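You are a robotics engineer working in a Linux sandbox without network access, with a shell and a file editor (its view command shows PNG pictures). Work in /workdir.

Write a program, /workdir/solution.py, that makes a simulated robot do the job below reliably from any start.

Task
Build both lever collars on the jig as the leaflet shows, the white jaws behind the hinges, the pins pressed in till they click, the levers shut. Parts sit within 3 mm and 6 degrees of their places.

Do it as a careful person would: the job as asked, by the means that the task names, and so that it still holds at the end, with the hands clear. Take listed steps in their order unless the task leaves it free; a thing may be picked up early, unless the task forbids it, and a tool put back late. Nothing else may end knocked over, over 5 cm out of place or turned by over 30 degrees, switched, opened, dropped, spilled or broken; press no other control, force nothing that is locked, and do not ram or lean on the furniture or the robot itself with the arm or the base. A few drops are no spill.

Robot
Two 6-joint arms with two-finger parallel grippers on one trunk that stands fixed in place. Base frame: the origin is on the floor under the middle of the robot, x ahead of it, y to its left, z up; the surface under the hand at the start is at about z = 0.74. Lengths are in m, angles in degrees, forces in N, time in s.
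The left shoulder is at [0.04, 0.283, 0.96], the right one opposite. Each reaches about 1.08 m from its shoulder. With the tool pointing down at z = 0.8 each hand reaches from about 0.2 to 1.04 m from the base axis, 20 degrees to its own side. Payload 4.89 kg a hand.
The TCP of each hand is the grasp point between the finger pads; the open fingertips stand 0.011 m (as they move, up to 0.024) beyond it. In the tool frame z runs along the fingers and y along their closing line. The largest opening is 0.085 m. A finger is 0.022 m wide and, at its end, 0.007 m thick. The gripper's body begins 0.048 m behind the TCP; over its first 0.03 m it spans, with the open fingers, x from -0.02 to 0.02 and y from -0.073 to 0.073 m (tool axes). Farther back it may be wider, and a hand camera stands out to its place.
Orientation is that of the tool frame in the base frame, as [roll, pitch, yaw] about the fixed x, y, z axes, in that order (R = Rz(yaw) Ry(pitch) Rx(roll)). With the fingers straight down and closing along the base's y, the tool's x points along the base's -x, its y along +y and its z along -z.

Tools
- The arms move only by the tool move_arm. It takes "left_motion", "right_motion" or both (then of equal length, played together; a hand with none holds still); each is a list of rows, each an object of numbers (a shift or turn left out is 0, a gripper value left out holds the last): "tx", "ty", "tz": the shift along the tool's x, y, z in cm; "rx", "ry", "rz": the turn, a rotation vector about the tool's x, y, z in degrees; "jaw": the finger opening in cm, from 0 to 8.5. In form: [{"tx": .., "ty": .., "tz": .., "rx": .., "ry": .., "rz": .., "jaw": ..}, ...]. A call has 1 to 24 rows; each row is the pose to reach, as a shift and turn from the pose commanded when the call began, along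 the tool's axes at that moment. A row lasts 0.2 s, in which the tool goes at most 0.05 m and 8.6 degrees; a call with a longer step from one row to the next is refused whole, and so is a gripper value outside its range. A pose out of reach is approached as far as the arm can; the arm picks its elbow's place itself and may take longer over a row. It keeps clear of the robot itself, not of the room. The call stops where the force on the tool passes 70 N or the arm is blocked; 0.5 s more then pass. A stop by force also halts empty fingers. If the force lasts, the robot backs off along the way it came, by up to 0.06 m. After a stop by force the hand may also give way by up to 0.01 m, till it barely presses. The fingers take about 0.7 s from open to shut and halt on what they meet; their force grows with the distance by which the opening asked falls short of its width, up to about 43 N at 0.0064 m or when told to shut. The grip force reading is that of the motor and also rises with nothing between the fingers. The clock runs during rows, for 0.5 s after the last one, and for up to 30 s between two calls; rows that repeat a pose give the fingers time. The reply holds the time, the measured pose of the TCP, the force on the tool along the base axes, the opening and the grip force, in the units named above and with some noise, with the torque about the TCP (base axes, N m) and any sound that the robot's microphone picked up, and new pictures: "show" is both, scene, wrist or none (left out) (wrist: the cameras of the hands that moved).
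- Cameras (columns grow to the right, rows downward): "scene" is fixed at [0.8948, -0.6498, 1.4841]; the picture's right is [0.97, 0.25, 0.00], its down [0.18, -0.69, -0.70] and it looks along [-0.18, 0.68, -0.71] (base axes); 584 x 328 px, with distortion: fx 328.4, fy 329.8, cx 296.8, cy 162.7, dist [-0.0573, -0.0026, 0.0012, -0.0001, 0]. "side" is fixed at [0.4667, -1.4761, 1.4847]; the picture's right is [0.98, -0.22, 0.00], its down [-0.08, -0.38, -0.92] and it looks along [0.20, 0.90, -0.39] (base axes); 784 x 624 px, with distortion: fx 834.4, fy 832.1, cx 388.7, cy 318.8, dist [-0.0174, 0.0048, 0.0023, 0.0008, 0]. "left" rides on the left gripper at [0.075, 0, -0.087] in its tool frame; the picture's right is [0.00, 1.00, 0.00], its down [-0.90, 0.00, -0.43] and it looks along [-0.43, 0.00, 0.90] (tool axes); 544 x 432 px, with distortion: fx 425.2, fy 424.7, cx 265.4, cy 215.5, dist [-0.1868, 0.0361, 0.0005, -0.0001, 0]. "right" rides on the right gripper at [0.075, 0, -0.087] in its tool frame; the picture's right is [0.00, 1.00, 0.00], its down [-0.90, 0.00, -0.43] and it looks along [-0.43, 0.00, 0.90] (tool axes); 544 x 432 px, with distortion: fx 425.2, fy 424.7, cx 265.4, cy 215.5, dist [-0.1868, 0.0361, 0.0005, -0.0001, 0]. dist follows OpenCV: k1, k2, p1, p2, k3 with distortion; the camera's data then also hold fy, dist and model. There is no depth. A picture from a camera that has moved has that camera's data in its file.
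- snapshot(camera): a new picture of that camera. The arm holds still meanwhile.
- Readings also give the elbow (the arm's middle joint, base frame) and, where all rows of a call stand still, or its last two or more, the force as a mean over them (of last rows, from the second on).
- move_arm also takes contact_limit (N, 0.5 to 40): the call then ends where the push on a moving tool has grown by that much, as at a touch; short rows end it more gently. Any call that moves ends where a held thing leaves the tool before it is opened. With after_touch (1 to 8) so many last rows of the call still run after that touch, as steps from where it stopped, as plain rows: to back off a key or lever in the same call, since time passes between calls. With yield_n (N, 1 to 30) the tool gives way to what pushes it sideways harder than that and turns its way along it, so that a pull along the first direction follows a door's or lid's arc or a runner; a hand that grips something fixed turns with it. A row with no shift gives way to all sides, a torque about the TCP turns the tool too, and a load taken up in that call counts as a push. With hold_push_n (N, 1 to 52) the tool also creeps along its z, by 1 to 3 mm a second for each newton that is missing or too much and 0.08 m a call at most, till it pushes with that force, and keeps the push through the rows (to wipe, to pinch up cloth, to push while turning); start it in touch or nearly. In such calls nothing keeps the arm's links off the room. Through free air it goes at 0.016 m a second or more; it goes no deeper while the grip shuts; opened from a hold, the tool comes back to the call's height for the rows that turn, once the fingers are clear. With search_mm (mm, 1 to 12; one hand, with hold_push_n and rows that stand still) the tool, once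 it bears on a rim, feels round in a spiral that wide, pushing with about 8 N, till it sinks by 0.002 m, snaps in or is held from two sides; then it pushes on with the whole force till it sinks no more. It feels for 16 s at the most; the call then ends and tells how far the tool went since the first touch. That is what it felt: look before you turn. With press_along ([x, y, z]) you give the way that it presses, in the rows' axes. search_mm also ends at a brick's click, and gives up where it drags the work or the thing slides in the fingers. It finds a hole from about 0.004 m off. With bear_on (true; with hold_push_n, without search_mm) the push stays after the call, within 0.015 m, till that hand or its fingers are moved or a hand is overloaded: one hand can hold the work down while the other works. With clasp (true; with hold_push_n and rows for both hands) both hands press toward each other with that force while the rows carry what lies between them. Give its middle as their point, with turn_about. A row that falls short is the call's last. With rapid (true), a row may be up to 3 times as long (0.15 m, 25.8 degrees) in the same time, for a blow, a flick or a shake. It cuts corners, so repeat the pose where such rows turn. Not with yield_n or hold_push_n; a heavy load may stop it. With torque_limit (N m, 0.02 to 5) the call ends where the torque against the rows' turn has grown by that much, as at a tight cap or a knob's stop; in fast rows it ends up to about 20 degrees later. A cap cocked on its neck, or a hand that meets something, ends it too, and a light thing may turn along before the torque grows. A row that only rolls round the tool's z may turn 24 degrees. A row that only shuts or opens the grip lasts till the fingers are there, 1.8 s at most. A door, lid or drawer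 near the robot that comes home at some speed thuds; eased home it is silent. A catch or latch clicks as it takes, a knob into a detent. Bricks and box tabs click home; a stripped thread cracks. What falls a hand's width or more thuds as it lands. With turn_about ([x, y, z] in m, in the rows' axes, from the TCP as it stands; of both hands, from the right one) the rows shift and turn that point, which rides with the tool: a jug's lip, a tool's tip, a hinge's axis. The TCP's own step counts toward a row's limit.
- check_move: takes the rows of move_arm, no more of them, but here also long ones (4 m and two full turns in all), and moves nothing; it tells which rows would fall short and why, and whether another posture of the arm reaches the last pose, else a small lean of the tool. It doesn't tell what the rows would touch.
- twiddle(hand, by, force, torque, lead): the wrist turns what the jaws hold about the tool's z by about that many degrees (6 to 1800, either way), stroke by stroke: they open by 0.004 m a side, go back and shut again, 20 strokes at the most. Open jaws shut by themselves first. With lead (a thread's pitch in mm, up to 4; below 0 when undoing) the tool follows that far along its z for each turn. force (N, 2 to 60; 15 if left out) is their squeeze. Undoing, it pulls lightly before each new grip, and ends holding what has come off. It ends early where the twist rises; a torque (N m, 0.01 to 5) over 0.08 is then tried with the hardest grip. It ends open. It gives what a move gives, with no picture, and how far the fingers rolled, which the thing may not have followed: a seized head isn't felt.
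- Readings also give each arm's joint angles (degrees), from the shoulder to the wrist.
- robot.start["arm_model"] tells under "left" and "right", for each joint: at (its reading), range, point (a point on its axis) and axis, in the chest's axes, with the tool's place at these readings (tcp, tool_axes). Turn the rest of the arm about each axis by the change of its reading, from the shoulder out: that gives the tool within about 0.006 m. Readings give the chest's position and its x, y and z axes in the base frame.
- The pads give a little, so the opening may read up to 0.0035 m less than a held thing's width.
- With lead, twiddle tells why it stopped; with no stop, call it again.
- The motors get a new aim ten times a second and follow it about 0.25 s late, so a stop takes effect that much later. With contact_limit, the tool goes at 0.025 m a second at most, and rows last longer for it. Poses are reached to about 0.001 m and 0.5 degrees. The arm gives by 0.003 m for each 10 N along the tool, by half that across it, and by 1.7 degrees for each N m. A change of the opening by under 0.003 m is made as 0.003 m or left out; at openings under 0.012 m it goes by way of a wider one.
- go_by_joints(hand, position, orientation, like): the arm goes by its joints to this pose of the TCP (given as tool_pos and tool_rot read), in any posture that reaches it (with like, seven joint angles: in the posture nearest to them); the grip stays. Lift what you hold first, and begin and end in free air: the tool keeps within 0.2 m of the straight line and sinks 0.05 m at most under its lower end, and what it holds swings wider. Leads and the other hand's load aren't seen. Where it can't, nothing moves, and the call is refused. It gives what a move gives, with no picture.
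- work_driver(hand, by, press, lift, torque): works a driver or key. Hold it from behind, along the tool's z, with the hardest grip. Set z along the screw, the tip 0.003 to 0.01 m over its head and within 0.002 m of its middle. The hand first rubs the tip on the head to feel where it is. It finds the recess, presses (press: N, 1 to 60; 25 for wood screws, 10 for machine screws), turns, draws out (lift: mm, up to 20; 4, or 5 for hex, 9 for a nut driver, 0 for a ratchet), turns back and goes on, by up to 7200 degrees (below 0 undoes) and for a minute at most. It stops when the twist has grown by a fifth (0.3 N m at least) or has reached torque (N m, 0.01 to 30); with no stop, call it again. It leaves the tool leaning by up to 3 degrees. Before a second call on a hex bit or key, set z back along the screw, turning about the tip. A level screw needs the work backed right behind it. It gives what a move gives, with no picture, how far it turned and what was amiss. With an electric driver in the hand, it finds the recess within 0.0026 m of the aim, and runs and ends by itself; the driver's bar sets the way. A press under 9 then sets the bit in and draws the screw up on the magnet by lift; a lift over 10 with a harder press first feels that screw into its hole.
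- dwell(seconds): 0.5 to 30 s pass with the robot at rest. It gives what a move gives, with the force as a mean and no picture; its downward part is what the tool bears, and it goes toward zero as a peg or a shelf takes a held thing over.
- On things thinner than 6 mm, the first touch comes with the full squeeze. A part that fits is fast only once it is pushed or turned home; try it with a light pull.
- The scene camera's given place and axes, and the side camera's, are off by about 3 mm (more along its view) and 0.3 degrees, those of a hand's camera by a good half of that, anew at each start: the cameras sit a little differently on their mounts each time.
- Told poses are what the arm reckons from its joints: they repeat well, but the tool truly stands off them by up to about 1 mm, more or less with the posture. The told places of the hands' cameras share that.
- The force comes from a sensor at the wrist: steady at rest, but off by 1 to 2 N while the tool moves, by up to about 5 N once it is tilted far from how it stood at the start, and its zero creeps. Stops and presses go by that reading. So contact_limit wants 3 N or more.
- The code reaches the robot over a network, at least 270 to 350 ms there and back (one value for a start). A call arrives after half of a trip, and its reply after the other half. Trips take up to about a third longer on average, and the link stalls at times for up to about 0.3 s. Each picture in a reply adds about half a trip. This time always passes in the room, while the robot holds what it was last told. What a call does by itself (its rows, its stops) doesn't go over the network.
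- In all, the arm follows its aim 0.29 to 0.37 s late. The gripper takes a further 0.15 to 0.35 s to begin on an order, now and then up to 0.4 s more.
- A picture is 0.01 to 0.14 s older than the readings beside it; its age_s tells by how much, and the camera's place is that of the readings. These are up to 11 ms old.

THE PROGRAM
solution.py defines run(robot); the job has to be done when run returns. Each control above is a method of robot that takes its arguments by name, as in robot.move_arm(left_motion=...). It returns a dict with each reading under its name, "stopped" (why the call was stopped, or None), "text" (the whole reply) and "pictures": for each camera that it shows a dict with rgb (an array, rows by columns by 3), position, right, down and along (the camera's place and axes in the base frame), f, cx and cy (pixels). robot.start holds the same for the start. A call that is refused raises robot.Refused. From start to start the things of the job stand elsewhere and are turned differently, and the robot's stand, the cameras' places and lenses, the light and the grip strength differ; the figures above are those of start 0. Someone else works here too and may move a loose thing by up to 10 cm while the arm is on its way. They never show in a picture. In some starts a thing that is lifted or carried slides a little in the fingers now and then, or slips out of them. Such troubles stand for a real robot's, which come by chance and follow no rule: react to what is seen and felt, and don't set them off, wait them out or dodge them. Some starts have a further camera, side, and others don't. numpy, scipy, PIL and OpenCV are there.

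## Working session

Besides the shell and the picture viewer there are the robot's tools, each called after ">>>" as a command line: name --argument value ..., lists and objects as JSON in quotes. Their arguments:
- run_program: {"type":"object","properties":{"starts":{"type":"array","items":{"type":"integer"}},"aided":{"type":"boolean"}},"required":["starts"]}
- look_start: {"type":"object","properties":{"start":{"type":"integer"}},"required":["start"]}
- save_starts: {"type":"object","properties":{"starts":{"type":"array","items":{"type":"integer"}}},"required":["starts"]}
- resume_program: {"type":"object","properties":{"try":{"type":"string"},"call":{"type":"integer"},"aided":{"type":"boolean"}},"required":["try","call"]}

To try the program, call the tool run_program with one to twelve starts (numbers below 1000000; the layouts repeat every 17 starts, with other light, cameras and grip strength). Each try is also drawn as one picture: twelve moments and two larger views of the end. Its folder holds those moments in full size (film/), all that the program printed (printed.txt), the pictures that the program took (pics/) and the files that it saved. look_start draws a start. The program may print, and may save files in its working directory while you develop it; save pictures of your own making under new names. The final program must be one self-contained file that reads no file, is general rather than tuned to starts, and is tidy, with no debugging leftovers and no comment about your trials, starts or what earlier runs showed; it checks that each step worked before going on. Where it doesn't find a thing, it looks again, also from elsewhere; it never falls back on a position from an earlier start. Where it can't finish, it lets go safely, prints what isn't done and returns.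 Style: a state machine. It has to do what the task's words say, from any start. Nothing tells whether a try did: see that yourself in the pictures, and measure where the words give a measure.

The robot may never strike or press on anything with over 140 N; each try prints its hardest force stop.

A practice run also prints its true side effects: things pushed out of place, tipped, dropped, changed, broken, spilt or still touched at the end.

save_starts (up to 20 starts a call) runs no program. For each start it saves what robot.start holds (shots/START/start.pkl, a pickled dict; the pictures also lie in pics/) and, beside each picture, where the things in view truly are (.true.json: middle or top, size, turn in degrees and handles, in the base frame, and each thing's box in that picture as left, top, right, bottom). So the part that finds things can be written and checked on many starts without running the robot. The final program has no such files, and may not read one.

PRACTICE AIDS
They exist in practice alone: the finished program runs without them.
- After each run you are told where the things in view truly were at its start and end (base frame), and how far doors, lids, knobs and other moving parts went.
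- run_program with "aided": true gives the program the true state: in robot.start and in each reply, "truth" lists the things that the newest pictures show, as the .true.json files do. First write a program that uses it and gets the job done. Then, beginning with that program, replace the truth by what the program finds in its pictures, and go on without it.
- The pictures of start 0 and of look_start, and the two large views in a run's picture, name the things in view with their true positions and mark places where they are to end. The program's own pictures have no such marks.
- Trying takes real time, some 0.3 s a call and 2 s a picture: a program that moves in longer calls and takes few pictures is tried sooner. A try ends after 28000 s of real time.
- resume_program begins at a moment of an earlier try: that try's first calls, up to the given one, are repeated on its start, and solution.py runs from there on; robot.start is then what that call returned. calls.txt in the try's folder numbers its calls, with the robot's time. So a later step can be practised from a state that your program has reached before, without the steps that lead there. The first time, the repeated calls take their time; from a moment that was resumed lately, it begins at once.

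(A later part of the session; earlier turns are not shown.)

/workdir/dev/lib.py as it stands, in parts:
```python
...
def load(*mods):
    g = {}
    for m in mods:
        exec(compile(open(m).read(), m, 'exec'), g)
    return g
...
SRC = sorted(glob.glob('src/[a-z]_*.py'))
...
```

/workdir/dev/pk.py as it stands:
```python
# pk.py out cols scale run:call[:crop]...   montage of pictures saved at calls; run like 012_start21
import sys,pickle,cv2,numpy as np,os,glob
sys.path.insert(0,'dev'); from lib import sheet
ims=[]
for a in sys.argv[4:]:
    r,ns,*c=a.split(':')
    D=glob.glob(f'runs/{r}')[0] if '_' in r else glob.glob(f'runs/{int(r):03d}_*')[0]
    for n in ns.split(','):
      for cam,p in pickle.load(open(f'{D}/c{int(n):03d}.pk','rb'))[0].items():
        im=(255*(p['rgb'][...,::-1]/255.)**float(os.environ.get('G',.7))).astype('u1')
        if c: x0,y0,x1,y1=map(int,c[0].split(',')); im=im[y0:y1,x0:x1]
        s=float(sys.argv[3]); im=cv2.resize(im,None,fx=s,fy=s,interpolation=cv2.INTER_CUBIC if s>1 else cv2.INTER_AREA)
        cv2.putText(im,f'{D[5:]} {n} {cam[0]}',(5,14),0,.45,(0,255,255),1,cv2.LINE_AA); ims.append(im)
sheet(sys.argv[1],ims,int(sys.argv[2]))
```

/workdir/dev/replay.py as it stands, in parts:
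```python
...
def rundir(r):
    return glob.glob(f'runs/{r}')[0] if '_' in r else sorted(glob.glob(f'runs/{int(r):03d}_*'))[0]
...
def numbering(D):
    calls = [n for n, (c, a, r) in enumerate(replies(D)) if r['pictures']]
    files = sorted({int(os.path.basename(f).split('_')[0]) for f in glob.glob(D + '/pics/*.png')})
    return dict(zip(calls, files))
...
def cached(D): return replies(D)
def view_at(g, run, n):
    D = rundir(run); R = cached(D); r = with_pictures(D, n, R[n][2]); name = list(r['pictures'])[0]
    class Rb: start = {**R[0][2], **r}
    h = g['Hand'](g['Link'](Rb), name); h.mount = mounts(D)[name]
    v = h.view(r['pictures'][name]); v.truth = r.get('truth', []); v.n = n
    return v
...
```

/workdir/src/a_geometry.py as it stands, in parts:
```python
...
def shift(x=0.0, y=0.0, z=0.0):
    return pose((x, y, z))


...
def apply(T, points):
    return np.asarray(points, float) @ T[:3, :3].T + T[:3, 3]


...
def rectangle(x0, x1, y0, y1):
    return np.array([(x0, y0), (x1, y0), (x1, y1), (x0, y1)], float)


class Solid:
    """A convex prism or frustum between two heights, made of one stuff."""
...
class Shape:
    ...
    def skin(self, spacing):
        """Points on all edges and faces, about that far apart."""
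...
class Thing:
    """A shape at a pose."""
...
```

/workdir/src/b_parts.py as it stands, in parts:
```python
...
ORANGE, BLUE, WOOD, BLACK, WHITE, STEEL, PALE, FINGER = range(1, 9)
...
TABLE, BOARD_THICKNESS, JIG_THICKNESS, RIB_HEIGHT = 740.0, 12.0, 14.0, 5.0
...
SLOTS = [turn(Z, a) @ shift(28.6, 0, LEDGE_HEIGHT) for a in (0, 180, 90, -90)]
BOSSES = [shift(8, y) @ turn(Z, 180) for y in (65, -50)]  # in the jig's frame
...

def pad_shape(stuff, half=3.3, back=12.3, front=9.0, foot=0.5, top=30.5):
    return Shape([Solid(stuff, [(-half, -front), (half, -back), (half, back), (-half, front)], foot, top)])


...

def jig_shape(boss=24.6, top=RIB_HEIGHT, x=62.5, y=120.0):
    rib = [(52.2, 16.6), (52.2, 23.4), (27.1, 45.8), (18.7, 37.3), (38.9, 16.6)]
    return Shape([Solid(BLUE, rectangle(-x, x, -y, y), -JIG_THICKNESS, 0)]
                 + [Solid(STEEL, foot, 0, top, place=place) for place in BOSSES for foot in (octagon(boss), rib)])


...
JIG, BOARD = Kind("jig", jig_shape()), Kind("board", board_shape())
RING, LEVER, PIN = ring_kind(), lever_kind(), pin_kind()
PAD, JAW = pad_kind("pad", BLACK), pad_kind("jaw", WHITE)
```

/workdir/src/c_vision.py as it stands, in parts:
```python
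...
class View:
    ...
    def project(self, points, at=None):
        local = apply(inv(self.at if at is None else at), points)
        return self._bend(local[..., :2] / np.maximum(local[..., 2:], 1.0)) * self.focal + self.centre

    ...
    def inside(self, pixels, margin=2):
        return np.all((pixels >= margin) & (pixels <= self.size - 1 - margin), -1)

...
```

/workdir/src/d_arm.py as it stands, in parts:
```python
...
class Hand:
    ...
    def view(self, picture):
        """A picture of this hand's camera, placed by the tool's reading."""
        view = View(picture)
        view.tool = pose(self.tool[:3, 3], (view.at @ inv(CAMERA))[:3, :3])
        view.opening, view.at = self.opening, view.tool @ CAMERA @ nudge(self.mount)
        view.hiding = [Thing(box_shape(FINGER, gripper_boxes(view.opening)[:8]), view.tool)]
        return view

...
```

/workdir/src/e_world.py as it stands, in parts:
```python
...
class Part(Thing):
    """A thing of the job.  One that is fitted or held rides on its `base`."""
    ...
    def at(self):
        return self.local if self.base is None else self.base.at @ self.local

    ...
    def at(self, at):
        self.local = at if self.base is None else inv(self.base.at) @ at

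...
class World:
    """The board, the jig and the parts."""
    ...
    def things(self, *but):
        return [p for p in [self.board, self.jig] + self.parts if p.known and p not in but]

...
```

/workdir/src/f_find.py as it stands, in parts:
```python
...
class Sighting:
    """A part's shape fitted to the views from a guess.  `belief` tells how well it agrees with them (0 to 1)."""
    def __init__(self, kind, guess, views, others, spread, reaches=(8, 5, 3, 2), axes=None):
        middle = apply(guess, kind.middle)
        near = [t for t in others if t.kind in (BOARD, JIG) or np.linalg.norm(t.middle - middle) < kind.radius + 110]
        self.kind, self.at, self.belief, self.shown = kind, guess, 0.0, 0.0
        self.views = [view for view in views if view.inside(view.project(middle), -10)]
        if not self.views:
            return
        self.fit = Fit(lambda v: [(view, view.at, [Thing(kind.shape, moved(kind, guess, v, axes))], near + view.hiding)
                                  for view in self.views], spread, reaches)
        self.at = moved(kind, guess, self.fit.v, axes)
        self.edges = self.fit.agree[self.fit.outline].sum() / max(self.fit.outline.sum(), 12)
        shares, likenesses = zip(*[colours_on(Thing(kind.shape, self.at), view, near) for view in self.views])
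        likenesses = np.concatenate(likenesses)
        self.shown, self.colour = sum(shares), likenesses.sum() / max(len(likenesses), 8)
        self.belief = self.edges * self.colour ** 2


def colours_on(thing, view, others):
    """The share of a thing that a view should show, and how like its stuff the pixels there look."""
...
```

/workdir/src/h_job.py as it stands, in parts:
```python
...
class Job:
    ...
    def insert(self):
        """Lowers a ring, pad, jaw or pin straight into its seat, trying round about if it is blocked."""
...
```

View /workdir/v/m.png

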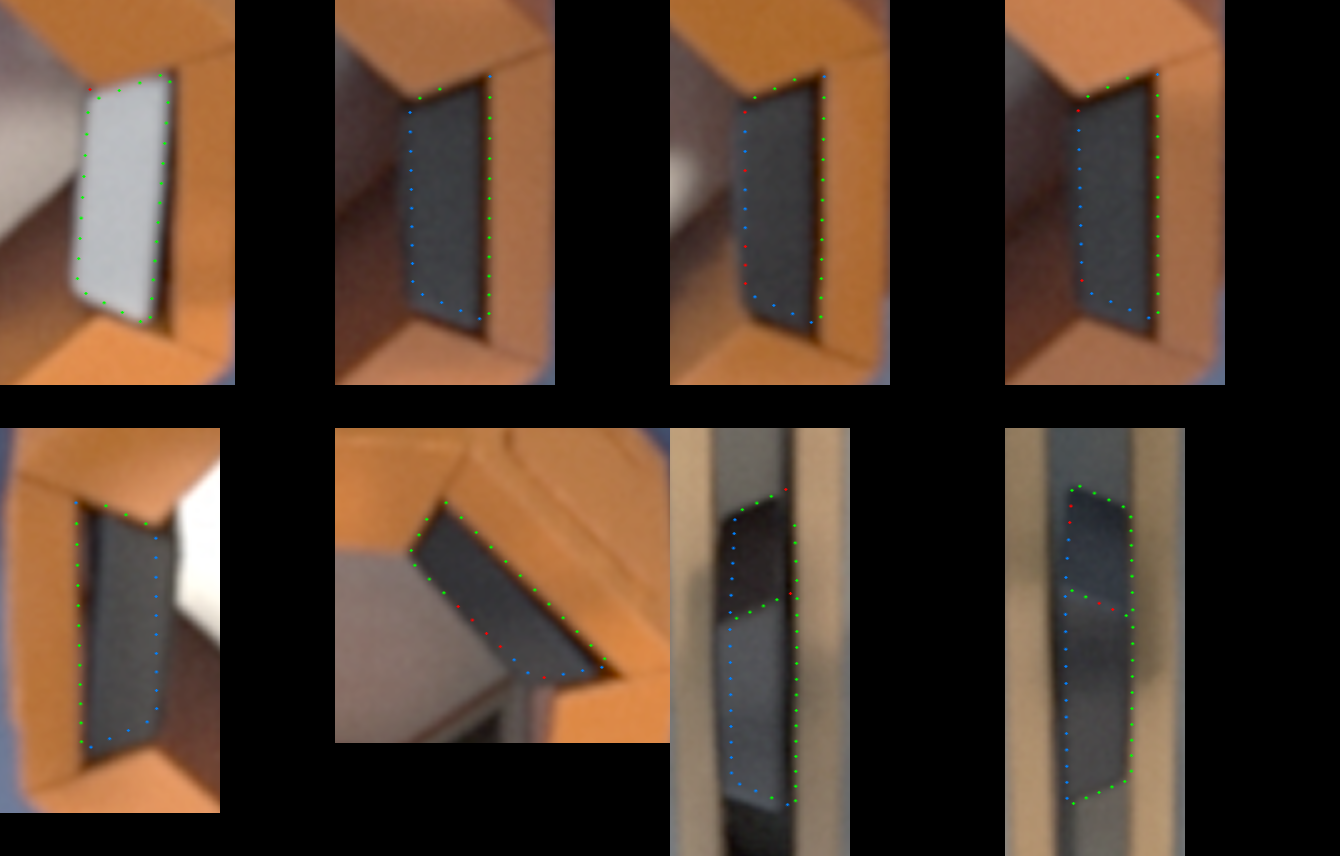

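```bash
cd /workdir && python - <<'E'
import json,glob,numpy as np
np.set_printoptions(precision=0,suppress=True)
for s in range(17):
    T={}
    for f in glob.glob(f'shots/{s}/pics/*.true.json'):
        tr=json.load(open(f)); tr=tr if isinstance(tr,list) else tr['things']
        for t in tr:
            if 'size' in t: T[(t['name'],tuple(t['centre']))]=t
    T=list(T.values())
    b=np.array([t for t in T if t['name']=='collar board'][0]['centre'])*1000
    o=[]
    for t in T:
        if t['name'] in('cam lever','hinge pin','rubber pad','clamp jaw') and t['tilt']>3:
            c=np.array(t['centre'])*1000
            o.append(f"{t['name'][-5:]} {(c-b)[:2]} z{t['foot_top_z']} y{t['yaw']:.0f} t{t['tilt']}")
    print(s,b[:2],' | '.join(o))
E
python dev/pk.py v/m.png 4 0.68 011_start7:$(grep -h "pins right" runs/011_start7/log.txt | head -1 | tr -d '[]' | cut -d' ' -f1) $(for r in 21 27 28 33; do echo 012_start$r:$(grep -h "pins right" runs/012_start$r/log.txt | head -1 | tr -d '[]' | cut -d' ' -f1); done) 011_start7:$(grep -h "survey left" runs/011_start7/log.txt | sed -n 2p | tr -d '[]' | cut -d' ' -f1) $(for r in 27 31; do echo 012_start$r:$(grep -h "survey left" runs/012_start$r/log.txt | sed -n 2p | tr -d '[]' | cut -d' ' -f1); done)
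```

```text
0 [865. -20.] Traceback (most recent call last):
  File "<stdin>", line 10, in <module>
IndexError: list index out of range
```

View /workdir/v/m.png

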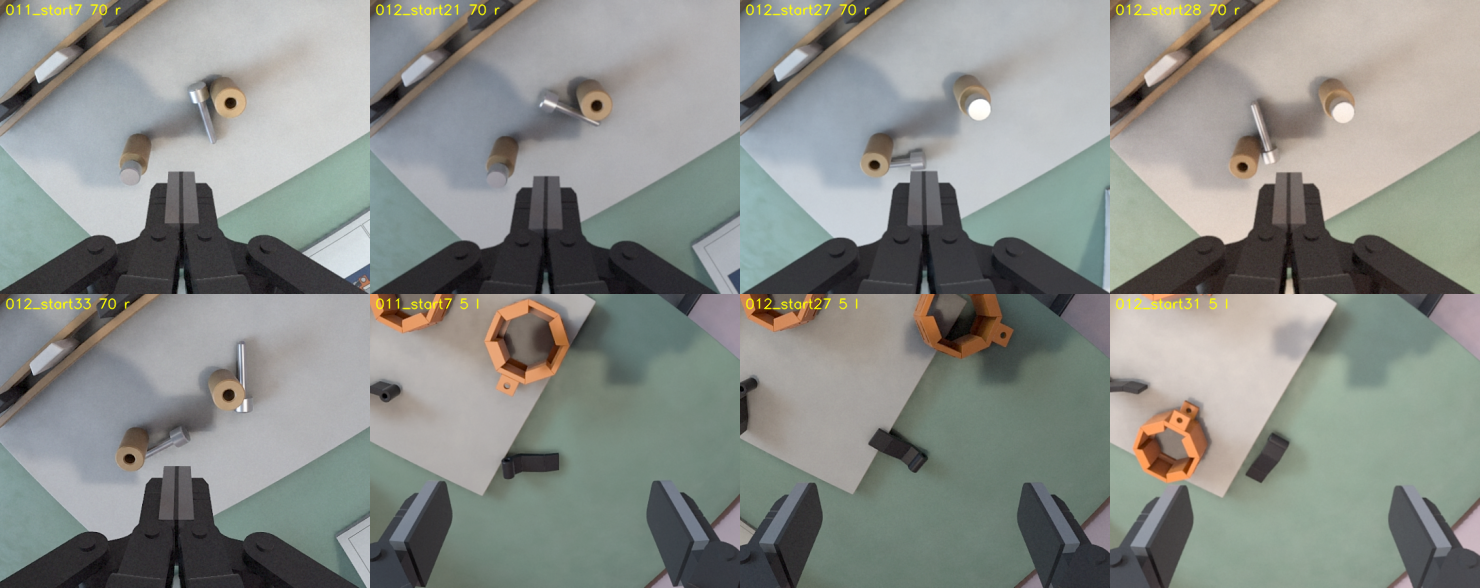

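```bash
cd /workdir && cat > dev/layouts.py <<'E'
import json,glob,numpy as np
def layout(s):
    T={}
    for f in glob.glob(f'shots/{s}/pics/*.true.json'):
        tr=json.load(open(f)); tr=tr if isinstance(tr,list) else tr['things']
        for t in tr:
            if 'size' in t: T[(t['name'],tuple(t['centre']))]=t
    T=list(T.values())
    J=[t for t in T if t['name']=='collar jig']
    b=np.array(J[0]['centre'])*1000+(38,0,0) if J else np.array([t for t in T if t['name']=='collar board'][0]['centre'])*1000
    return b,T
if __name__=='__main__':
  np.set_printoptions(precision=0,suppress=True)
  for s in range(17):
    b,T=layout(s); o=[]
    for t in T:
        if t['name'] in('cam lever','hinge pin','rubber pad','clamp jaw') and t['tilt']>3:
            c=np.array(t['centre'])*1000
            o.append(f"{t['name'][-5:]} {(c-b)[:2]} z{t['foot_top_z']} y{t['yaw']:.0f} t{t['tilt']}")
    print(s,b[:2],' | '.join(o))
E
python dev/layouts.py
```

```text
0 [865. -20.] 
1 [815. -20.] lever [ 51. 372.] z[0.74, 0.781] y-42 t23
2 [715. -70.] 
3 [815. -70.] 
4 [765. -70.] e pin [  53. -217.] z[0.747, 0.766] y-33 t84
5 [865. -20.] 
6 [765. -20.] e pin [  60. -259.] z[0.747, 0.766] y6 t84
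7 [815. -20.] lever [ 64. 393.] z[0.711, 0.79] y-64 t94 | e pin [  57. -219.] z[0.747, 0.766] y-79 t84
8 [765. -70.] 
9 [765. -70.] e pin [  46. -181.] z[0.747, 0.766] y-128 t84
10 [815. -20.] lever [ 47. 381.] z[0.719, 0.788] y84 t90 | e pin [  66. -270.] z[0.747, 0.766] y-52 t84
11 [765. -20.] e pin [  46. -253.] z[0.748, 0.766] y-173 t84
12 [ 815. -120.] e pin [  61. -283.] z[0.746, 0.768] y-32 t84
13 [815. -20.] lever [ 98. 353.] z[0.715, 0.79] y87 t90Traceback (most recent call last):
  File "/workdir/dev/layouts.py", line 15, in <module>
    b,T=layout(s); o=[]
        ~~~~~~^^^
  File "/workdir/dev/layouts.py", line 10, in layout
    b=np.array(J[0]['centre'])*1000+(38,0,0) if J else np.array([t for t in T if t['name']=='collar board'][0]['centre'])*1000
                                                                ~~~~~~~~~~~~~~~~~~~~~~~~~~~~~~~~~~~~~~~~~~~^^^
IndexError: list index out of range
```

```bash
cd /workdir && python - <<'E'
p='src/b_parts.py'; s=open(p).read()
s=s.replace("def jig_shape(boss=24.6, top=RIB_HEIGHT, x=62.5, y=120.0):","def jig_shape(boss=24.6, top=RIB_HEIGHT - 0.5, face=-0.9, x=62.5, y=120.0):")
s=s.replace("Solid(BLUE, rectangle(-x, x, -y, y), -JIG_THICKNESS, 0)]","Solid(BLUE, rectangle(-x, x, -y, y), -JIG_THICKNESS, face)]")
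s=s.replace("Solid(STEEL, foot, 0, top, place=place)","Solid(STEEL, foot, face, top, place=place)")
s=s.replace("half=3.3, back=12.3, front=9.0","half=3.4, back=12.4, front=9.3")
open(p,'w').write(s)
p='src/f_find.py'; s=open(p).read()
s=s.replace("if view.inside(view.project(middle), -10)]","if view.inside(view.project(apply(guess, kind.skin[::5]))).mean() > 0.1]")
s=s.replace("self.belief = self.edges * self.colour ** 2","self.belief = self.edges * (1 if kind is JIG else self.colour ** 2)")
open(p,'w').write(s)
E
cat > dev/t10.py <<'E'
# presence score of pads in slots vs truth
import sys; sys.path.insert(0,'dev')
from replay import *
g=load(*SRC); globals().update(g)
np.set_printoptions(precision=2,suppress=True,linewidth=200)
run=sys.argv[1]; D=rundir(run); R=cached(D)
out={}
for n in list(numbering(D))[1::int(sys.argv[2])]:
    T=R[n][2].get('truth',[]); J=[t for t in T if t['name']=='collar jig']
    if not J or R[n][2].get(list(R[n][2]['pictures'])[0]+'_grip_width')<0.08: continue
    W=World(shift(*np.array(J[0]['centre'][:2])*1000,766)); v=view_at(g,run,n)
    for b in BOSSES:
        ring=Part(RING,W.jig.at@b)
        if not any(t['name']=='collar ring' and np.linalg.norm(np.array(t['centre'])*1000-ring.middle)<4 for t in T): continue
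        W.parts.append(ring)
    for ring in W.parts:
        s=Sighting(RING,ring.at,[v],W.things(ring),(2,2,.4,.05,.05,4))
        if s.belief<0.4 or s.shown<0.8 or np.linalg.norm(v.at[:3,3]-ring.middle)>260: continue
        ring.at=s.at
        for k,sl in enumerate(SLOTS):
            kind=PAD if k else JAW; at=ring.at@sl
            there=any(t['name'] in('rubber pad','clamp jaw') and np.linalg.norm(np.array(t['centre'])*1000-apply(at,kind.middle))<4 for t in T)
            sh,l=colours_on(Thing(kind.shape,at),v,W.things())
            out.setdefault((kind.name,there),[]).append(l.sum()/max(len(l),8))
for k,v in out.items(): print(k,len(v),np.percentile(v,(0,5,50,95,100)))
E
python dev/t10.py 13 2
```

```text
('jaw', False) 1 [0. 0. 0. 0. 0.]
('pad', False) 21 [0.   0.   0.   0.58 0.66]
('jaw', True) 17 [0.48 0.5  0.85 0.93 0.95]
('pad', True) 33 [0.52 0.63 0.78 0.88 0.92]
```

```bash
cd /workdir && wc -l src/*.py dev/*.py && cat src/a_geometry.py src/b_parts.py
```

```text
   204 src/a_geometry.py
   227 src/b_parts.py
   222 src/c_vision.py
   140 src/d_arm.py
    88 src/e_world.py
   231 src/f_find.py
   121 src/g_plan.py
   631 src/h_job.py
    56 dev/base0.py
    37 dev/cal1.py
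    22 dev/cal2.py
    32 dev/cal3.py
    37 dev/cal4.py
    29 dev/col.py
    26 dev/debug.py
    21 dev/e1.py
    32 dev/e2.py
    36 dev/e3.py
    68 dev/e4.py
    41 dev/e5.py
    23 dev/e6.py
    40 dev/e7.py
    95 dev/hooks.py
    20 dev/layouts.py
    53 dev/lib.py
    17 dev/mont.py
    13 dev/pics.py
    14 dev/pk.py
    17 dev/rect.py
    53 dev/replay.py
    36 dev/shapes0.py
    11 dev/t1.py
    25 dev/t10.py
    36 dev/t2.py
    18 dev/t3.py
    24 dev/t4.py
    14 dev/t5.py
    13 dev/t6.py
    11 dev/t7.py
    38 dev/t8.py
    18 dev/t9.py
    10 dev/tail.py
  2900 total
import itertools

import cv2
import numpy as np
from scipy import ndimage
from scipy.spatial.transform import Rotation

# ----------------------------------------------------------------------------
# Geometry.  Lengths are in mm, angles in degrees, poses are 4 x 4 matrices.
# ----------------------------------------------------------------------------

X, Y, Z = np.eye(3)


def unit(v):
    v = np.asarray(v, float)
    return v / np.maximum(np.linalg.norm(v, axis=-1, keepdims=True), 1e-12)


def cross(a, b):
    return np.array([a[1] * b[2] - a[2] * b[1], a[2] * b[0] - a[0] * b[2], a[0] * b[1] - a[1] * b[0]])


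def pose(at=(0, 0, 0), axes=None):
    T = np.eye(4)
    T[:3, 3] = at
    if axes is not None:
        T[:3, :3] = axes
    return T


def shift(x=0.0, y=0.0, z=0.0):
    return pose((x, y, z))


def turn(axis, angle):
    return pose(axes=Rotation.from_rotvec(unit(axis) * angle, degrees=True).as_matrix())


def inv(T):
    return pose(-T[:3, :3].T @ T[:3, 3], T[:3, :3].T)


def apply(T, points):
    return np.asarray(points, float) @ T[:3, :3].T + T[:3, 3]


def nudge(v):
    """The pose that shifts by v[:3] and turns by the rotation vector v[3:]."""
    return pose(v[:3], Rotation.from_rotvec(v[3:], degrees=True).as_matrix())


def difference(A, B):
    """The v for which A @ nudge(v) is B."""
    D = inv(A) @ B
    return np.r_[D[:3, 3], Rotation.from_matrix(D[:3, :3]).as_rotvec(degrees=True)]


def apart(A, B):
    """Distance and angle between two poses."""
    v = difference(A, B)
    return np.linalg.norm(v[:3]), np.linalg.norm(v[3:])


def angle_between(a, b):
    return np.degrees(np.arccos(np.clip(unit(a) @ unit(b), -1, 1)))


def heading(v):
    return np.degrees(np.arctan2(v[1], v[0]))


def wrap(angle):
    return (angle + 180.0) % 360.0 - 180.0


def circle(radius, n=20, phase=0.0):
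    a = np.radians(phase + np.arange(n) * 360.0 / n)
    return radius * np.c_[np.cos(a), np.sin(a)]


def octagon(apothem):
    return circle(apothem / np.cos(np.pi / 8), 8, -22.5)


def rectangle(x0, x1, y0, y1):
    return np.array([(x0, y0), (x1, y0), (x1, y1), (x0, y1)], float)


class Solid:
    """A convex prism or frustum between two heights, made of one stuff."""

    def __init__(self, stuff, foot, z0, z1, top=None, smooth=False, place=None):
        foot = np.asarray(foot, float)
        top = foot if top is None else np.asarray(top, float)
        n = len(foot)
        i, j = np.arange(n), (np.arange(n) + 1) % n
        corners = np.r_[np.c_[foot, np.full(n, z0)], np.c_[top, np.full(n, z1)]]
        if place is not None:
            corners = apply(place, corners)
        sides = np.cross(corners[j] - corners[i], corners[n + i] - corners[i])
        cap = np.cross(corners[1] - corners[0], corners[2] - corners[1])
        normals = unit(np.r_[sides, [cap, cap]])
        on_face = corners[np.r_[i, 0, n]]
        normals *= np.sign(np.sum(normals * (on_face - corners.mean(0)), 1))[:, None]
        self.stuff, self.corners, self.normals = stuff, corners, normals
        self.offsets = np.sum(normals * on_face, 1)
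        self.edges = np.r_[np.c_[i, j], np.c_[n + i, n + j], np.c_[j, n + j]]
        self.edge_faces = np.r_[np.c_[i, np.full(n, n)], np.c_[i, np.full(n, n + 1)], np.c_[i, j]]
        self.edge_smooth = np.r_[np.zeros(2 * n, bool), np.full(n, smooth)]


def cylinder(stuff, radius, z0, z1, top_radius=None, at=(0, 0), n=20):
    wider = 2 / (1 + np.cos(np.pi / n))
    top = None if top_radius is None else circle(top_radius * wider, n) + at
    return Solid(stuff, circle(radius * wider, n) + at, z0, z1, top, smooth=True)


def bore(radius, at, z, side=1):
    """The rim of a hole in a face that looks up (side 1) or down (side -1)."""
    rim = np.c_[circle(radius * 1.006, 20) + at, np.full(20, z)]
    return rim, side * Z


class Shape:
    """A union of convex solids, with lines drawn on it, that can cast rays and list its edges."""

    def __init__(self, solids, lines=()):
        self.solids = solids
        width = max(len(s.normals) for s in solids)
        self.normals = np.array([np.resize(s.normals, (width, 3)) for s in solids])
        self.offsets = np.array([np.resize(s.offsets, width) for s in solids])
        self.stuffs = np.array([s.stuff for s in solids])
        self.corners = np.concatenate([s.corners for s in solids])
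        self.middles = np.array([s.corners.mean(0) for s in solids])
        self.radii = np.array([np.linalg.norm(s.corners - s.corners.mean(0), axis=1).max() for s in solids])
        ends = [s.corners[s.edges] for s in solids]
        faces = [s.normals[s.edge_faces] for s in solids]
        smooth = [s.edge_smooth for s in solids]
        solid_edges = sum(map(len, ends))
        for loop, normal in lines:
            ends.append(np.stack([loop, np.roll(loop, -1, 0)], 1))
            faces.append(np.tile(normal, (len(loop), 2, 1)))
            smooth.append(np.zeros(len(loop), bool))
        self.ends, self.faces, self.smooth = map(np.concatenate, (ends, faces, smooth))
        self.drawn = np.arange(len(self.ends)) >= solid_edges

    def cast(self, origin, rays):
        """For each unit ray: the distance to the first hit, the stuff there (0: none) and its normal."""
        depth, stuff, normal = np.full(len(rays), np.inf), np.zeros(len(rays), int), np.zeros((len(rays), 3))
        to_middle = self.middles - origin
        near = np.sum(to_middle ** 2, 1) - (rays @ to_middle.T) ** 2 < self.radii ** 2
        for k in np.flatnonzero(near.any(0)):
            rows = np.flatnonzero(near[:, k])
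            slope = rays[rows] @ self.normals[k].T
            t = (self.offsets[k] - self.normals[k] @ origin) / np.where(np.abs(slope) < 1e-9, 1e-9, slope)
            entering = np.where(slope <= -1e-9, t, -np.inf)
            face = entering.argmax(1)
            enter, leave = entering.max(1), np.where(slope > -1e-9, t, np.inf).min(1)
            hit = (enter < leave) & (enter > 0) & (enter < depth[rows])
            depth[rows[hit]], stuff[rows[hit]] = enter[hit], self.stuffs[k]
            normal[rows[hit]] = self.normals[k][face[hit]]
        return depth, stuff, normal

    def gap(self, points):
        """How far each point lies outside the shape at least (below 0: inside)."""
        return np.min([(points @ s.normals.T - s.offsets).max(1) for s in self.solids], 0)

    def skin(self, spacing):
        """Points on all edges and faces, about that far apart."""
        points = []
        for s in self.solids:
            n = len(s.corners) // 2
            for t in np.linspace(0, 1, int(np.linalg.norm(s.corners[n] - s.corners[0]) / spacing) + 2):
                loop = s.corners[:n] * (1 - t) + s.corners[n:] * t
                for a, b in zip(loop, np.roll(loop, -1, 0)):
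                    points.append(np.linspace(a, b, int(np.linalg.norm(b - a) / spacing) + 1, endpoint=False))
        return np.concatenate(points)


class Thing:
    """A shape at a pose."""

    def __init__(self, shape, at):
        self.shape, self.at = shape, at

    def cast(self, origin, rays):
        depth, stuff, normal = self.shape.cast(apply(inv(self.at), origin), rays @ self.at[:3, :3])
        return depth, stuff, normal @ self.at[:3, :3].T

    def gap(self, points):
        return self.shape.gap(apply(inv(self.at), points))


def cast(things, origin, rays):
    """The first hits of rays among several things: distance, stuff, normal, index of the thing."""
    depth, stuff = np.full(len(rays), np.inf), np.zeros(len(rays), int)
    normal, which = np.zeros((len(rays), 3)), np.full(len(rays), -1)
    for k, thing in enumerate(things):
        d, s, n = thing.cast(origin, rays)
        nearer = d < depth
        depth[nearer], stuff[nearer], normal[nearer], which[nearer] = d[nearer], s[nearer], n[nearer], k
    return depth, stuff, normal, which


# ----------------------------------------------------------------------------
# The shapes of the things of the job and of the gripper.
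# ----------------------------------------------------------------------------

ORANGE, BLUE, WOOD, BLACK, WHITE, STEEL, PALE, FINGER = range(1, 9)
FEATURELESS = (STEEL, FINGER)

TABLE, BOARD_THICKNESS, JIG_THICKNESS, RIB_HEIGHT = 740.0, 12.0, 14.0, 5.0
RING_HEIGHT, LEDGE_HEIGHT, PAD_HEIGHT, LEVER_HEIGHT = 36.0, 5.0, 31.0, 25.0
PIN_LENGTH, HEAD_HEIGHT, HOLDER_HEIGHT = 44.0, 8.5, 29.5
HINGE = shift(46.5)                                      # in the ring's frame
SLOTS = [turn(Z, a) @ shift(28.6, 0, LEDGE_HEIGHT) for a in (0, 180, 90, -90)]
BOSSES = [shift(8, y) @ turn(Z, 180) for y in (65, -50)]  # in the jig's frame
JIG_ON_BOARD = shift(-38, 0, JIG_THICKNESS)
RACKS, HOLDERS = (-86, -26), ((50, -200), (50, -270))    # in the board's frame
RACK_PLACES = [shift(x, -170 - 50 * k) for x in RACKS for k in range(4)]


def ring_shape(outer=37.5, thin=32.4, thick=25.8, foot=0.0, top=35.8, ledge=4.8, lug=9.5, end=54.5):
    def wall(a, b):
        return np.array([(a, -a), (b, -b), (b, b), (a, a)]) * (1, np.tan(np.pi / 8))
    solids = [Solid(ORANGE, wall(thick if k % 2 else thin, outer), foot, top, place=turn(Z, 45 * k)) for k in range(8)]
    solids += [Solid(ORANGE, wall(thick, thin), foot, ledge, place=turn(Z, 90 * k)) for k in range(4)]
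    solids += [Solid(ORANGE, rectangle(outer, end, -lug, lug), z0, z1) for z0, z1 in ((foot, 4.7), (31.1, top))]
    return Shape(solids, [bore(3.3, HINGE[:2, 3], z) for z in (4.7, top)])


def lever_shape(foot=0.5, top=24.4, radius=7.4):
    outer = [(5.1, 5), (2, 20.9), (-21.9, 41.8), (-33, 56.6)]
    inner = [(-2.7, 5), (-5.4, 17.9), (-26.7, 37.7), (-36.9, 53.9)]
    arm = [Solid(BLACK, [outer[k], outer[k + 1], inner[k + 1], inner[k]], foot, top) for k in range(3)]
    return Shape([cylinder(BLACK, radius, foot, top)] + arm, [bore(3.3, (0, 0), top), bore(3.3, (0, 0), foot, -1)])


def pad_shape(stuff, half=3.4, back=12.4, front=9.3, foot=0.5, top=30.5):
    return Shape([Solid(stuff, [(-half, -front), (half, -back), (half, back), (-half, front)], foot, top)])


def pin_shape(radius=2.55, head=5.9, point=1.4, taper=2.0, neck=PIN_LENGTH - HEAD_HEIGHT, top=PIN_LENGTH):
    return Shape([cylinder(STEEL, point, 0, taper, radius), cylinder(STEEL, radius, taper, neck),
                  cylinder(STEEL, head, neck, top)])


def jig_shape(boss=24.6, top=RIB_HEIGHT - 0.5, face=-0.9, x=62.5, y=120.0):
    rib = [(52.2, 16.6), (52.2, 23.4), (27.1, 45.8), (18.7, 37.3), (38.9, 16.6)]
    return Shape([Solid(BLUE, rectangle(-x, x, -y, y), -JIG_THICKNESS, face)]
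                 + [Solid(STEEL, foot, face, top, place=place) for place in BOSSES for foot in (octagon(boss), rib)])


def board_shape(gap=4.7, rail=9.4, height=12.0, near=-145.0, far=-345.0):
    rails = [Solid(WOOD, rectangle(x + s * gap, x + s * rail, far, near), 0, height) for x in RACKS for s in (-1, 1)]
    holders = [cylinder(WOOD, 9, 0, HOLDER_HEIGHT, at=at) for at in HOLDERS]
    return Shape([Solid(PALE, rectangle(-140, 140, -360, 360), -BOARD_THICKNESS, 0)] + rails + holders,
                 [bore(3.3, at, HOLDER_HEIGHT) for at in HOLDERS])


def fingertip(opening):
    """How far the fingertips stand beyond the TCP."""
    return np.sqrt(57.5 ** 2 - (opening / 2 - 5.5) ** 2) - 33


def finger_shape(opening):
    """The two finger pads as the camera sees them, in the tool's frame."""
    h, t = opening / 2, fingertip(opening) - 0.8
    corner = circle(4.9, 12)[:4] + (6.1, t - 4.9)
    profile = np.r_[[(11, t - 36)], corner, corner[::-1] * (-1, 1), [(-11, t - 36)]]
    return Shape([Solid(FINGER, profile, s * (h + 0.2), s * (h + 6.8), place=turn(X, 90)) for s in (1, -1)])


def gripper_boxes(opening):
    """Boxes (low and high corner) that hold the gripper, in the tool's frame.  The first two are the pads."""
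    h, t = opening / 2, fingertip(opening)
    finger = [((-11, h, t - 38), (11, h + 7, t)),
              ((-9, h + 7, t - 38), (9, h + 13.5, t - 6)),
              ((-20, h, t - 60), (20, h + 31, t - 38)),
              ((-20, min(h, 8), t - 72), (20, min(h + 46, 73), min(t - 54, -44 if h > 8 else 0)))]
    return np.array(mirrored(finger) + [((-20, -73, -110), (20, 73, -46)), ((-38, -44, -170), (38, 44, -60)),
                                        ((38, -23, -125), (106, 23, -76))], float)


def mirrored(boxes):
    """The boxes of one finger, each followed by that of the other."""
    return [np.sort(np.array(box) * (1, side, 1), 0) for box in boxes for side in (1, -1)]


def box_shape(stuff, boxes):
    return Shape([Solid(stuff, rectangle(a[0], b[0], a[1], b[1]), a[2], b[2]) for a, b in boxes])


def spread_over(low, high, counts):
    """A grid of points in a box."""
    return np.array(list(itertools.product(*map(np.linspace, low, high, counts))))


def box_skin(boxes, spacing, edges_only=False):
    """Points on the faces, or only the edges, of boxes."""
    points = []
    for low, high in boxes:
        grid = spread_over(low, high, np.ceil((high - low) / spacing).astype(int) + 1)
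        points.append(grid[(np.isclose(grid, low) | np.isclose(grid, high)).sum(1) > edges_only])
    return np.concatenate(points)


class Gripper:
    """Points on the gripper for all openings from `narrow` to `wide`: dense on the fingers, sparse on the rest."""

    def __init__(self, narrow, wide):
        both = np.stack([gripper_boxes(narrow), gripper_boxes(wide)])
        swept = np.stack([both[:, :, 0].min(0), both[:, :, 1].max(0)], 1)
        self.fingers, self.body = box_skin(swept[:4], 4.0, edges_only=True), box_skin(swept[4:], 15.0)


class Grip:
    """One way to take a part between the fingers, with the tool poses (in the part's frame) that do so.

    `contacts` are the points on which the pads should bear, `closing` is the line along which they close.
    The fingers come from `toward`, tilted about that line, reach `depths` beyond the contacts' middle and
    stand `slides` beside it.  An `exact` grip is good enough to fit the part with; in it the camera should
    have a free view of the part's origin.
    """

    def __init__(self, shape, contacts, closing, tilts, depths, slides=(0,), toward=-Z, slack=10.0, exact=False):
        closing = unit(closing)
        along = contacts @ closing
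        self.width, self.exact = np.ptp(along), exact
        self.opening = min(self.width + slack, 85.0)
        self.gripper = Gripper(self.width, self.opening)
        middle = contacts.mean(0) + closing * (along.min() + self.width / 2 - along.mean())
        far_side = along > middle @ closing
        boxes = gripper_boxes(self.width + 2.4)
        skin = shape.skin(4.0)
        tools, costs = [], []
        for tilt, side in itertools.product(tilts, (1, -1)):
            ahead = turn(closing, tilt)[:3, :3] @ toward
            axes = np.c_[cross(side * closing, ahead), side * closing, ahead]
            x, _, z = ((contacts - middle) @ axes).T
            for depth, slide in itertools.product(depths, slides):
                covered = np.clip(np.minimum(11 - np.abs(x - slide), depth - z) / 3, 0, 1)
                hold = min(covered[far_side].mean(), covered[~far_side].mean())
                tool = pose(middle, axes) @ shift(slide, 0, depth - fingertip(self.width))
                points = apply(inv(tool), skin)[:, None]
                if hold > 0.3 and not ((points > boxes[:, 0]) & (points < boxes[:, 1])).all(-1).any():
                    tools.append(tool)
                    blind = exact and inv(tool)[0, 3] < -25 and self.width < 30
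                    costs.append(4 * (1 - hold) + 0.03 * abs(slide) + 0.02 * abs(depth - depths[0]) + 6 * blind)
        self.tools, self.costs = np.array(tools), np.array(costs)


class Kind:
    """A sort of part.

    `downs` are its directions that point down where it rests on a level top, the likely ones first;
    `alike` are the turns that map it onto itself, `rivals` those that nearly do.
    """

    def __init__(self, name, shape, downs=(-Z,), grips=(), alike=(), rivals=(), likely=None):
        self.name, self.shape, self.stuff, self.grips = name, shape, shape.stuffs[0], grips
        self.alike, self.rivals, self.likely = [np.eye(4), *alike], rivals, likely or len(downs)
        self.downs, self.skin = unit(downs), shape.skin(4.0)
        self.middle = (shape.corners.min(0) + shape.corners.max(0)) / 2
        self.radius = np.linalg.norm(shape.corners - self.middle, axis=1).max()
        self.rests = [self.laid(np.eye(4), down) for down in self.downs]
        self.rests = [shift(*-apply(rest, self.middle)[:2]) @ rest for rest in self.rests]

    def laid(self, at, down, level=0.0):
        """The pose nearest to `at` in which the part rests on that level with `down` downward."""
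        now = unit(at[:3, :3] @ down)
        axis = cross(now, -Z) if abs(now[2]) < 1 - 1e-9 else X
        middle = apply(at, self.middle)
        at = pose(middle) @ turn(axis, angle_between(now, -Z)) @ pose(-middle) @ at
        return shift(z=level - apply(at, self.shape.corners)[:, 2].min()) @ at


def flat(angle):
    """The level direction at that heading."""
    return turn(Z, angle)[:3, 0]


def ring_kind():
    shape = ring_shape()
    faces = spread_over((-37.5, -6, 18), (37.5, 6, 30), (2, 3, 4))
    tilts = [*range(-40, 41, 10), *range(-135, -49, 15), *range(60, 136, 15)]
    grips = [Grip(shape, apply(turn(Z, a), faces), flat(a), tilts, (12, 8), exact=True) for a in (45, 90, 135)]
    return Kind("ring", shape, [-Z] + [flat(a) for a in range(90, 271, 45)], grips,
                rivals=[turn(Z, a) for a in range(45, 360, 45)], likely=1)


def lever_kind():
    shape = lever_shape()
    tail, arm = shift(-24.3, 39.7) @ turn(Z, 124.5), shift(-1.7, 19.4) @ turn(Z, 138)
    around = range(-180, 180, 15)
    grips = [Grip(shape, apply(tail, spread_over((3, -3, 12), (17, 3, 23), (4, 2, 4))), tail[:3, 1],
                  range(-40, 41, 10), (9, 6, 3), (0, -3, 3), slack=7, exact=True),
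             Grip(shape, apply(arm, spread_over((8, -3.5, 10), (22, 3.5, 22), (4, 2, 4))), arm[:3, 1],
                  range(-30, 31, 15), (9, 5)),
             Grip(shape, apply(arm, spread_over((2, -2, 0), (16, 2, 25), (4, 2, 2))), Z,
                  around, (6, 3, 1), (0, -6, 6), toward=arm[:3, 1])]
    for angle in (114, 122, 130):
        ends = [np.r_[-7.5 * flat(angle)[:2], z] for z in (6, 10, 15, 19)] + [(-35, 56, z) for z in (6, 10, 15, 19)]
        grips.append(Grip(shape, np.array(ends), flat(angle), around, (7, 4, 1, -2), (0, -5, 5), slack=12))
    return Kind("lever", shape, [-Z, flat(-152), flat(44.5), Z], grips, likely=3)


def pad_kind(name, stuff):
    shape = pad_shape(stuff)
    centre = shift(z=PAD_HEIGHT / 2)
    grips = [Grip(shape, spread_over((-3.3, -7, 19), (3.3, 7, 29), (2, 3, 5)), X,
                  range(-40, 41, 10), (8.5, 6, 3.5, 1), slack=9, exact=True),
             Grip(shape, spread_over((-2, -12.3, 10), (2, 12.3, 21), (3, 2, 4)), Y,
                  range(-165, 166, 15), (5, 2, 1, 0, -1, -2, -3), (0, -5, 5, -9, 9)),
             Grip(shape, spread_over((-2, -7, 0), (2, 7, PAD_HEIGHT), (3, 3, 2)), Z, (0, 180), (2.3,), toward=X)]
    return Kind(name, shape, [-Z, X, -X], grips, alike=[centre @ turn(X, 180) @ inv(centre)], rivals=[turn(Z, 180)])


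def pin_kind():
    shape = pin_shape()
    grips = [Grip(shape, spread_over((0, -6, 36), (0, 6, 43.5), (1, 2, 5)), Y,
                  (0, 10, 20, 30, 55, 62, 70), (9, 6, 4, 2, 1, 0), (0, -3, 3, -6, 6), slack=8, exact=True),
             Grip(shape, spread_over((0, -2.6, 8), (0, 2.6, 24), (1, 2, 5)), Y,
                  (70, 85, 95, 110), (3, 2, 1, 0), (0, -4, 4, -8, 8, -12, 12), slack=9)]
    return Kind("pin", shape, [(0.995, 0, -0.1), Z], grips, alike=[turn(Z, a) for a in range(15, 360, 15)], likely=1)


JIG, BOARD = Kind("jig", jig_shape()), Kind("board", board_shape())
RING, LEVER, PIN = ring_kind(), lever_kind(), pin_kind()
PAD, JAW = pad_kind("pad", BLACK), pad_kind("jaw", WHITE)
```

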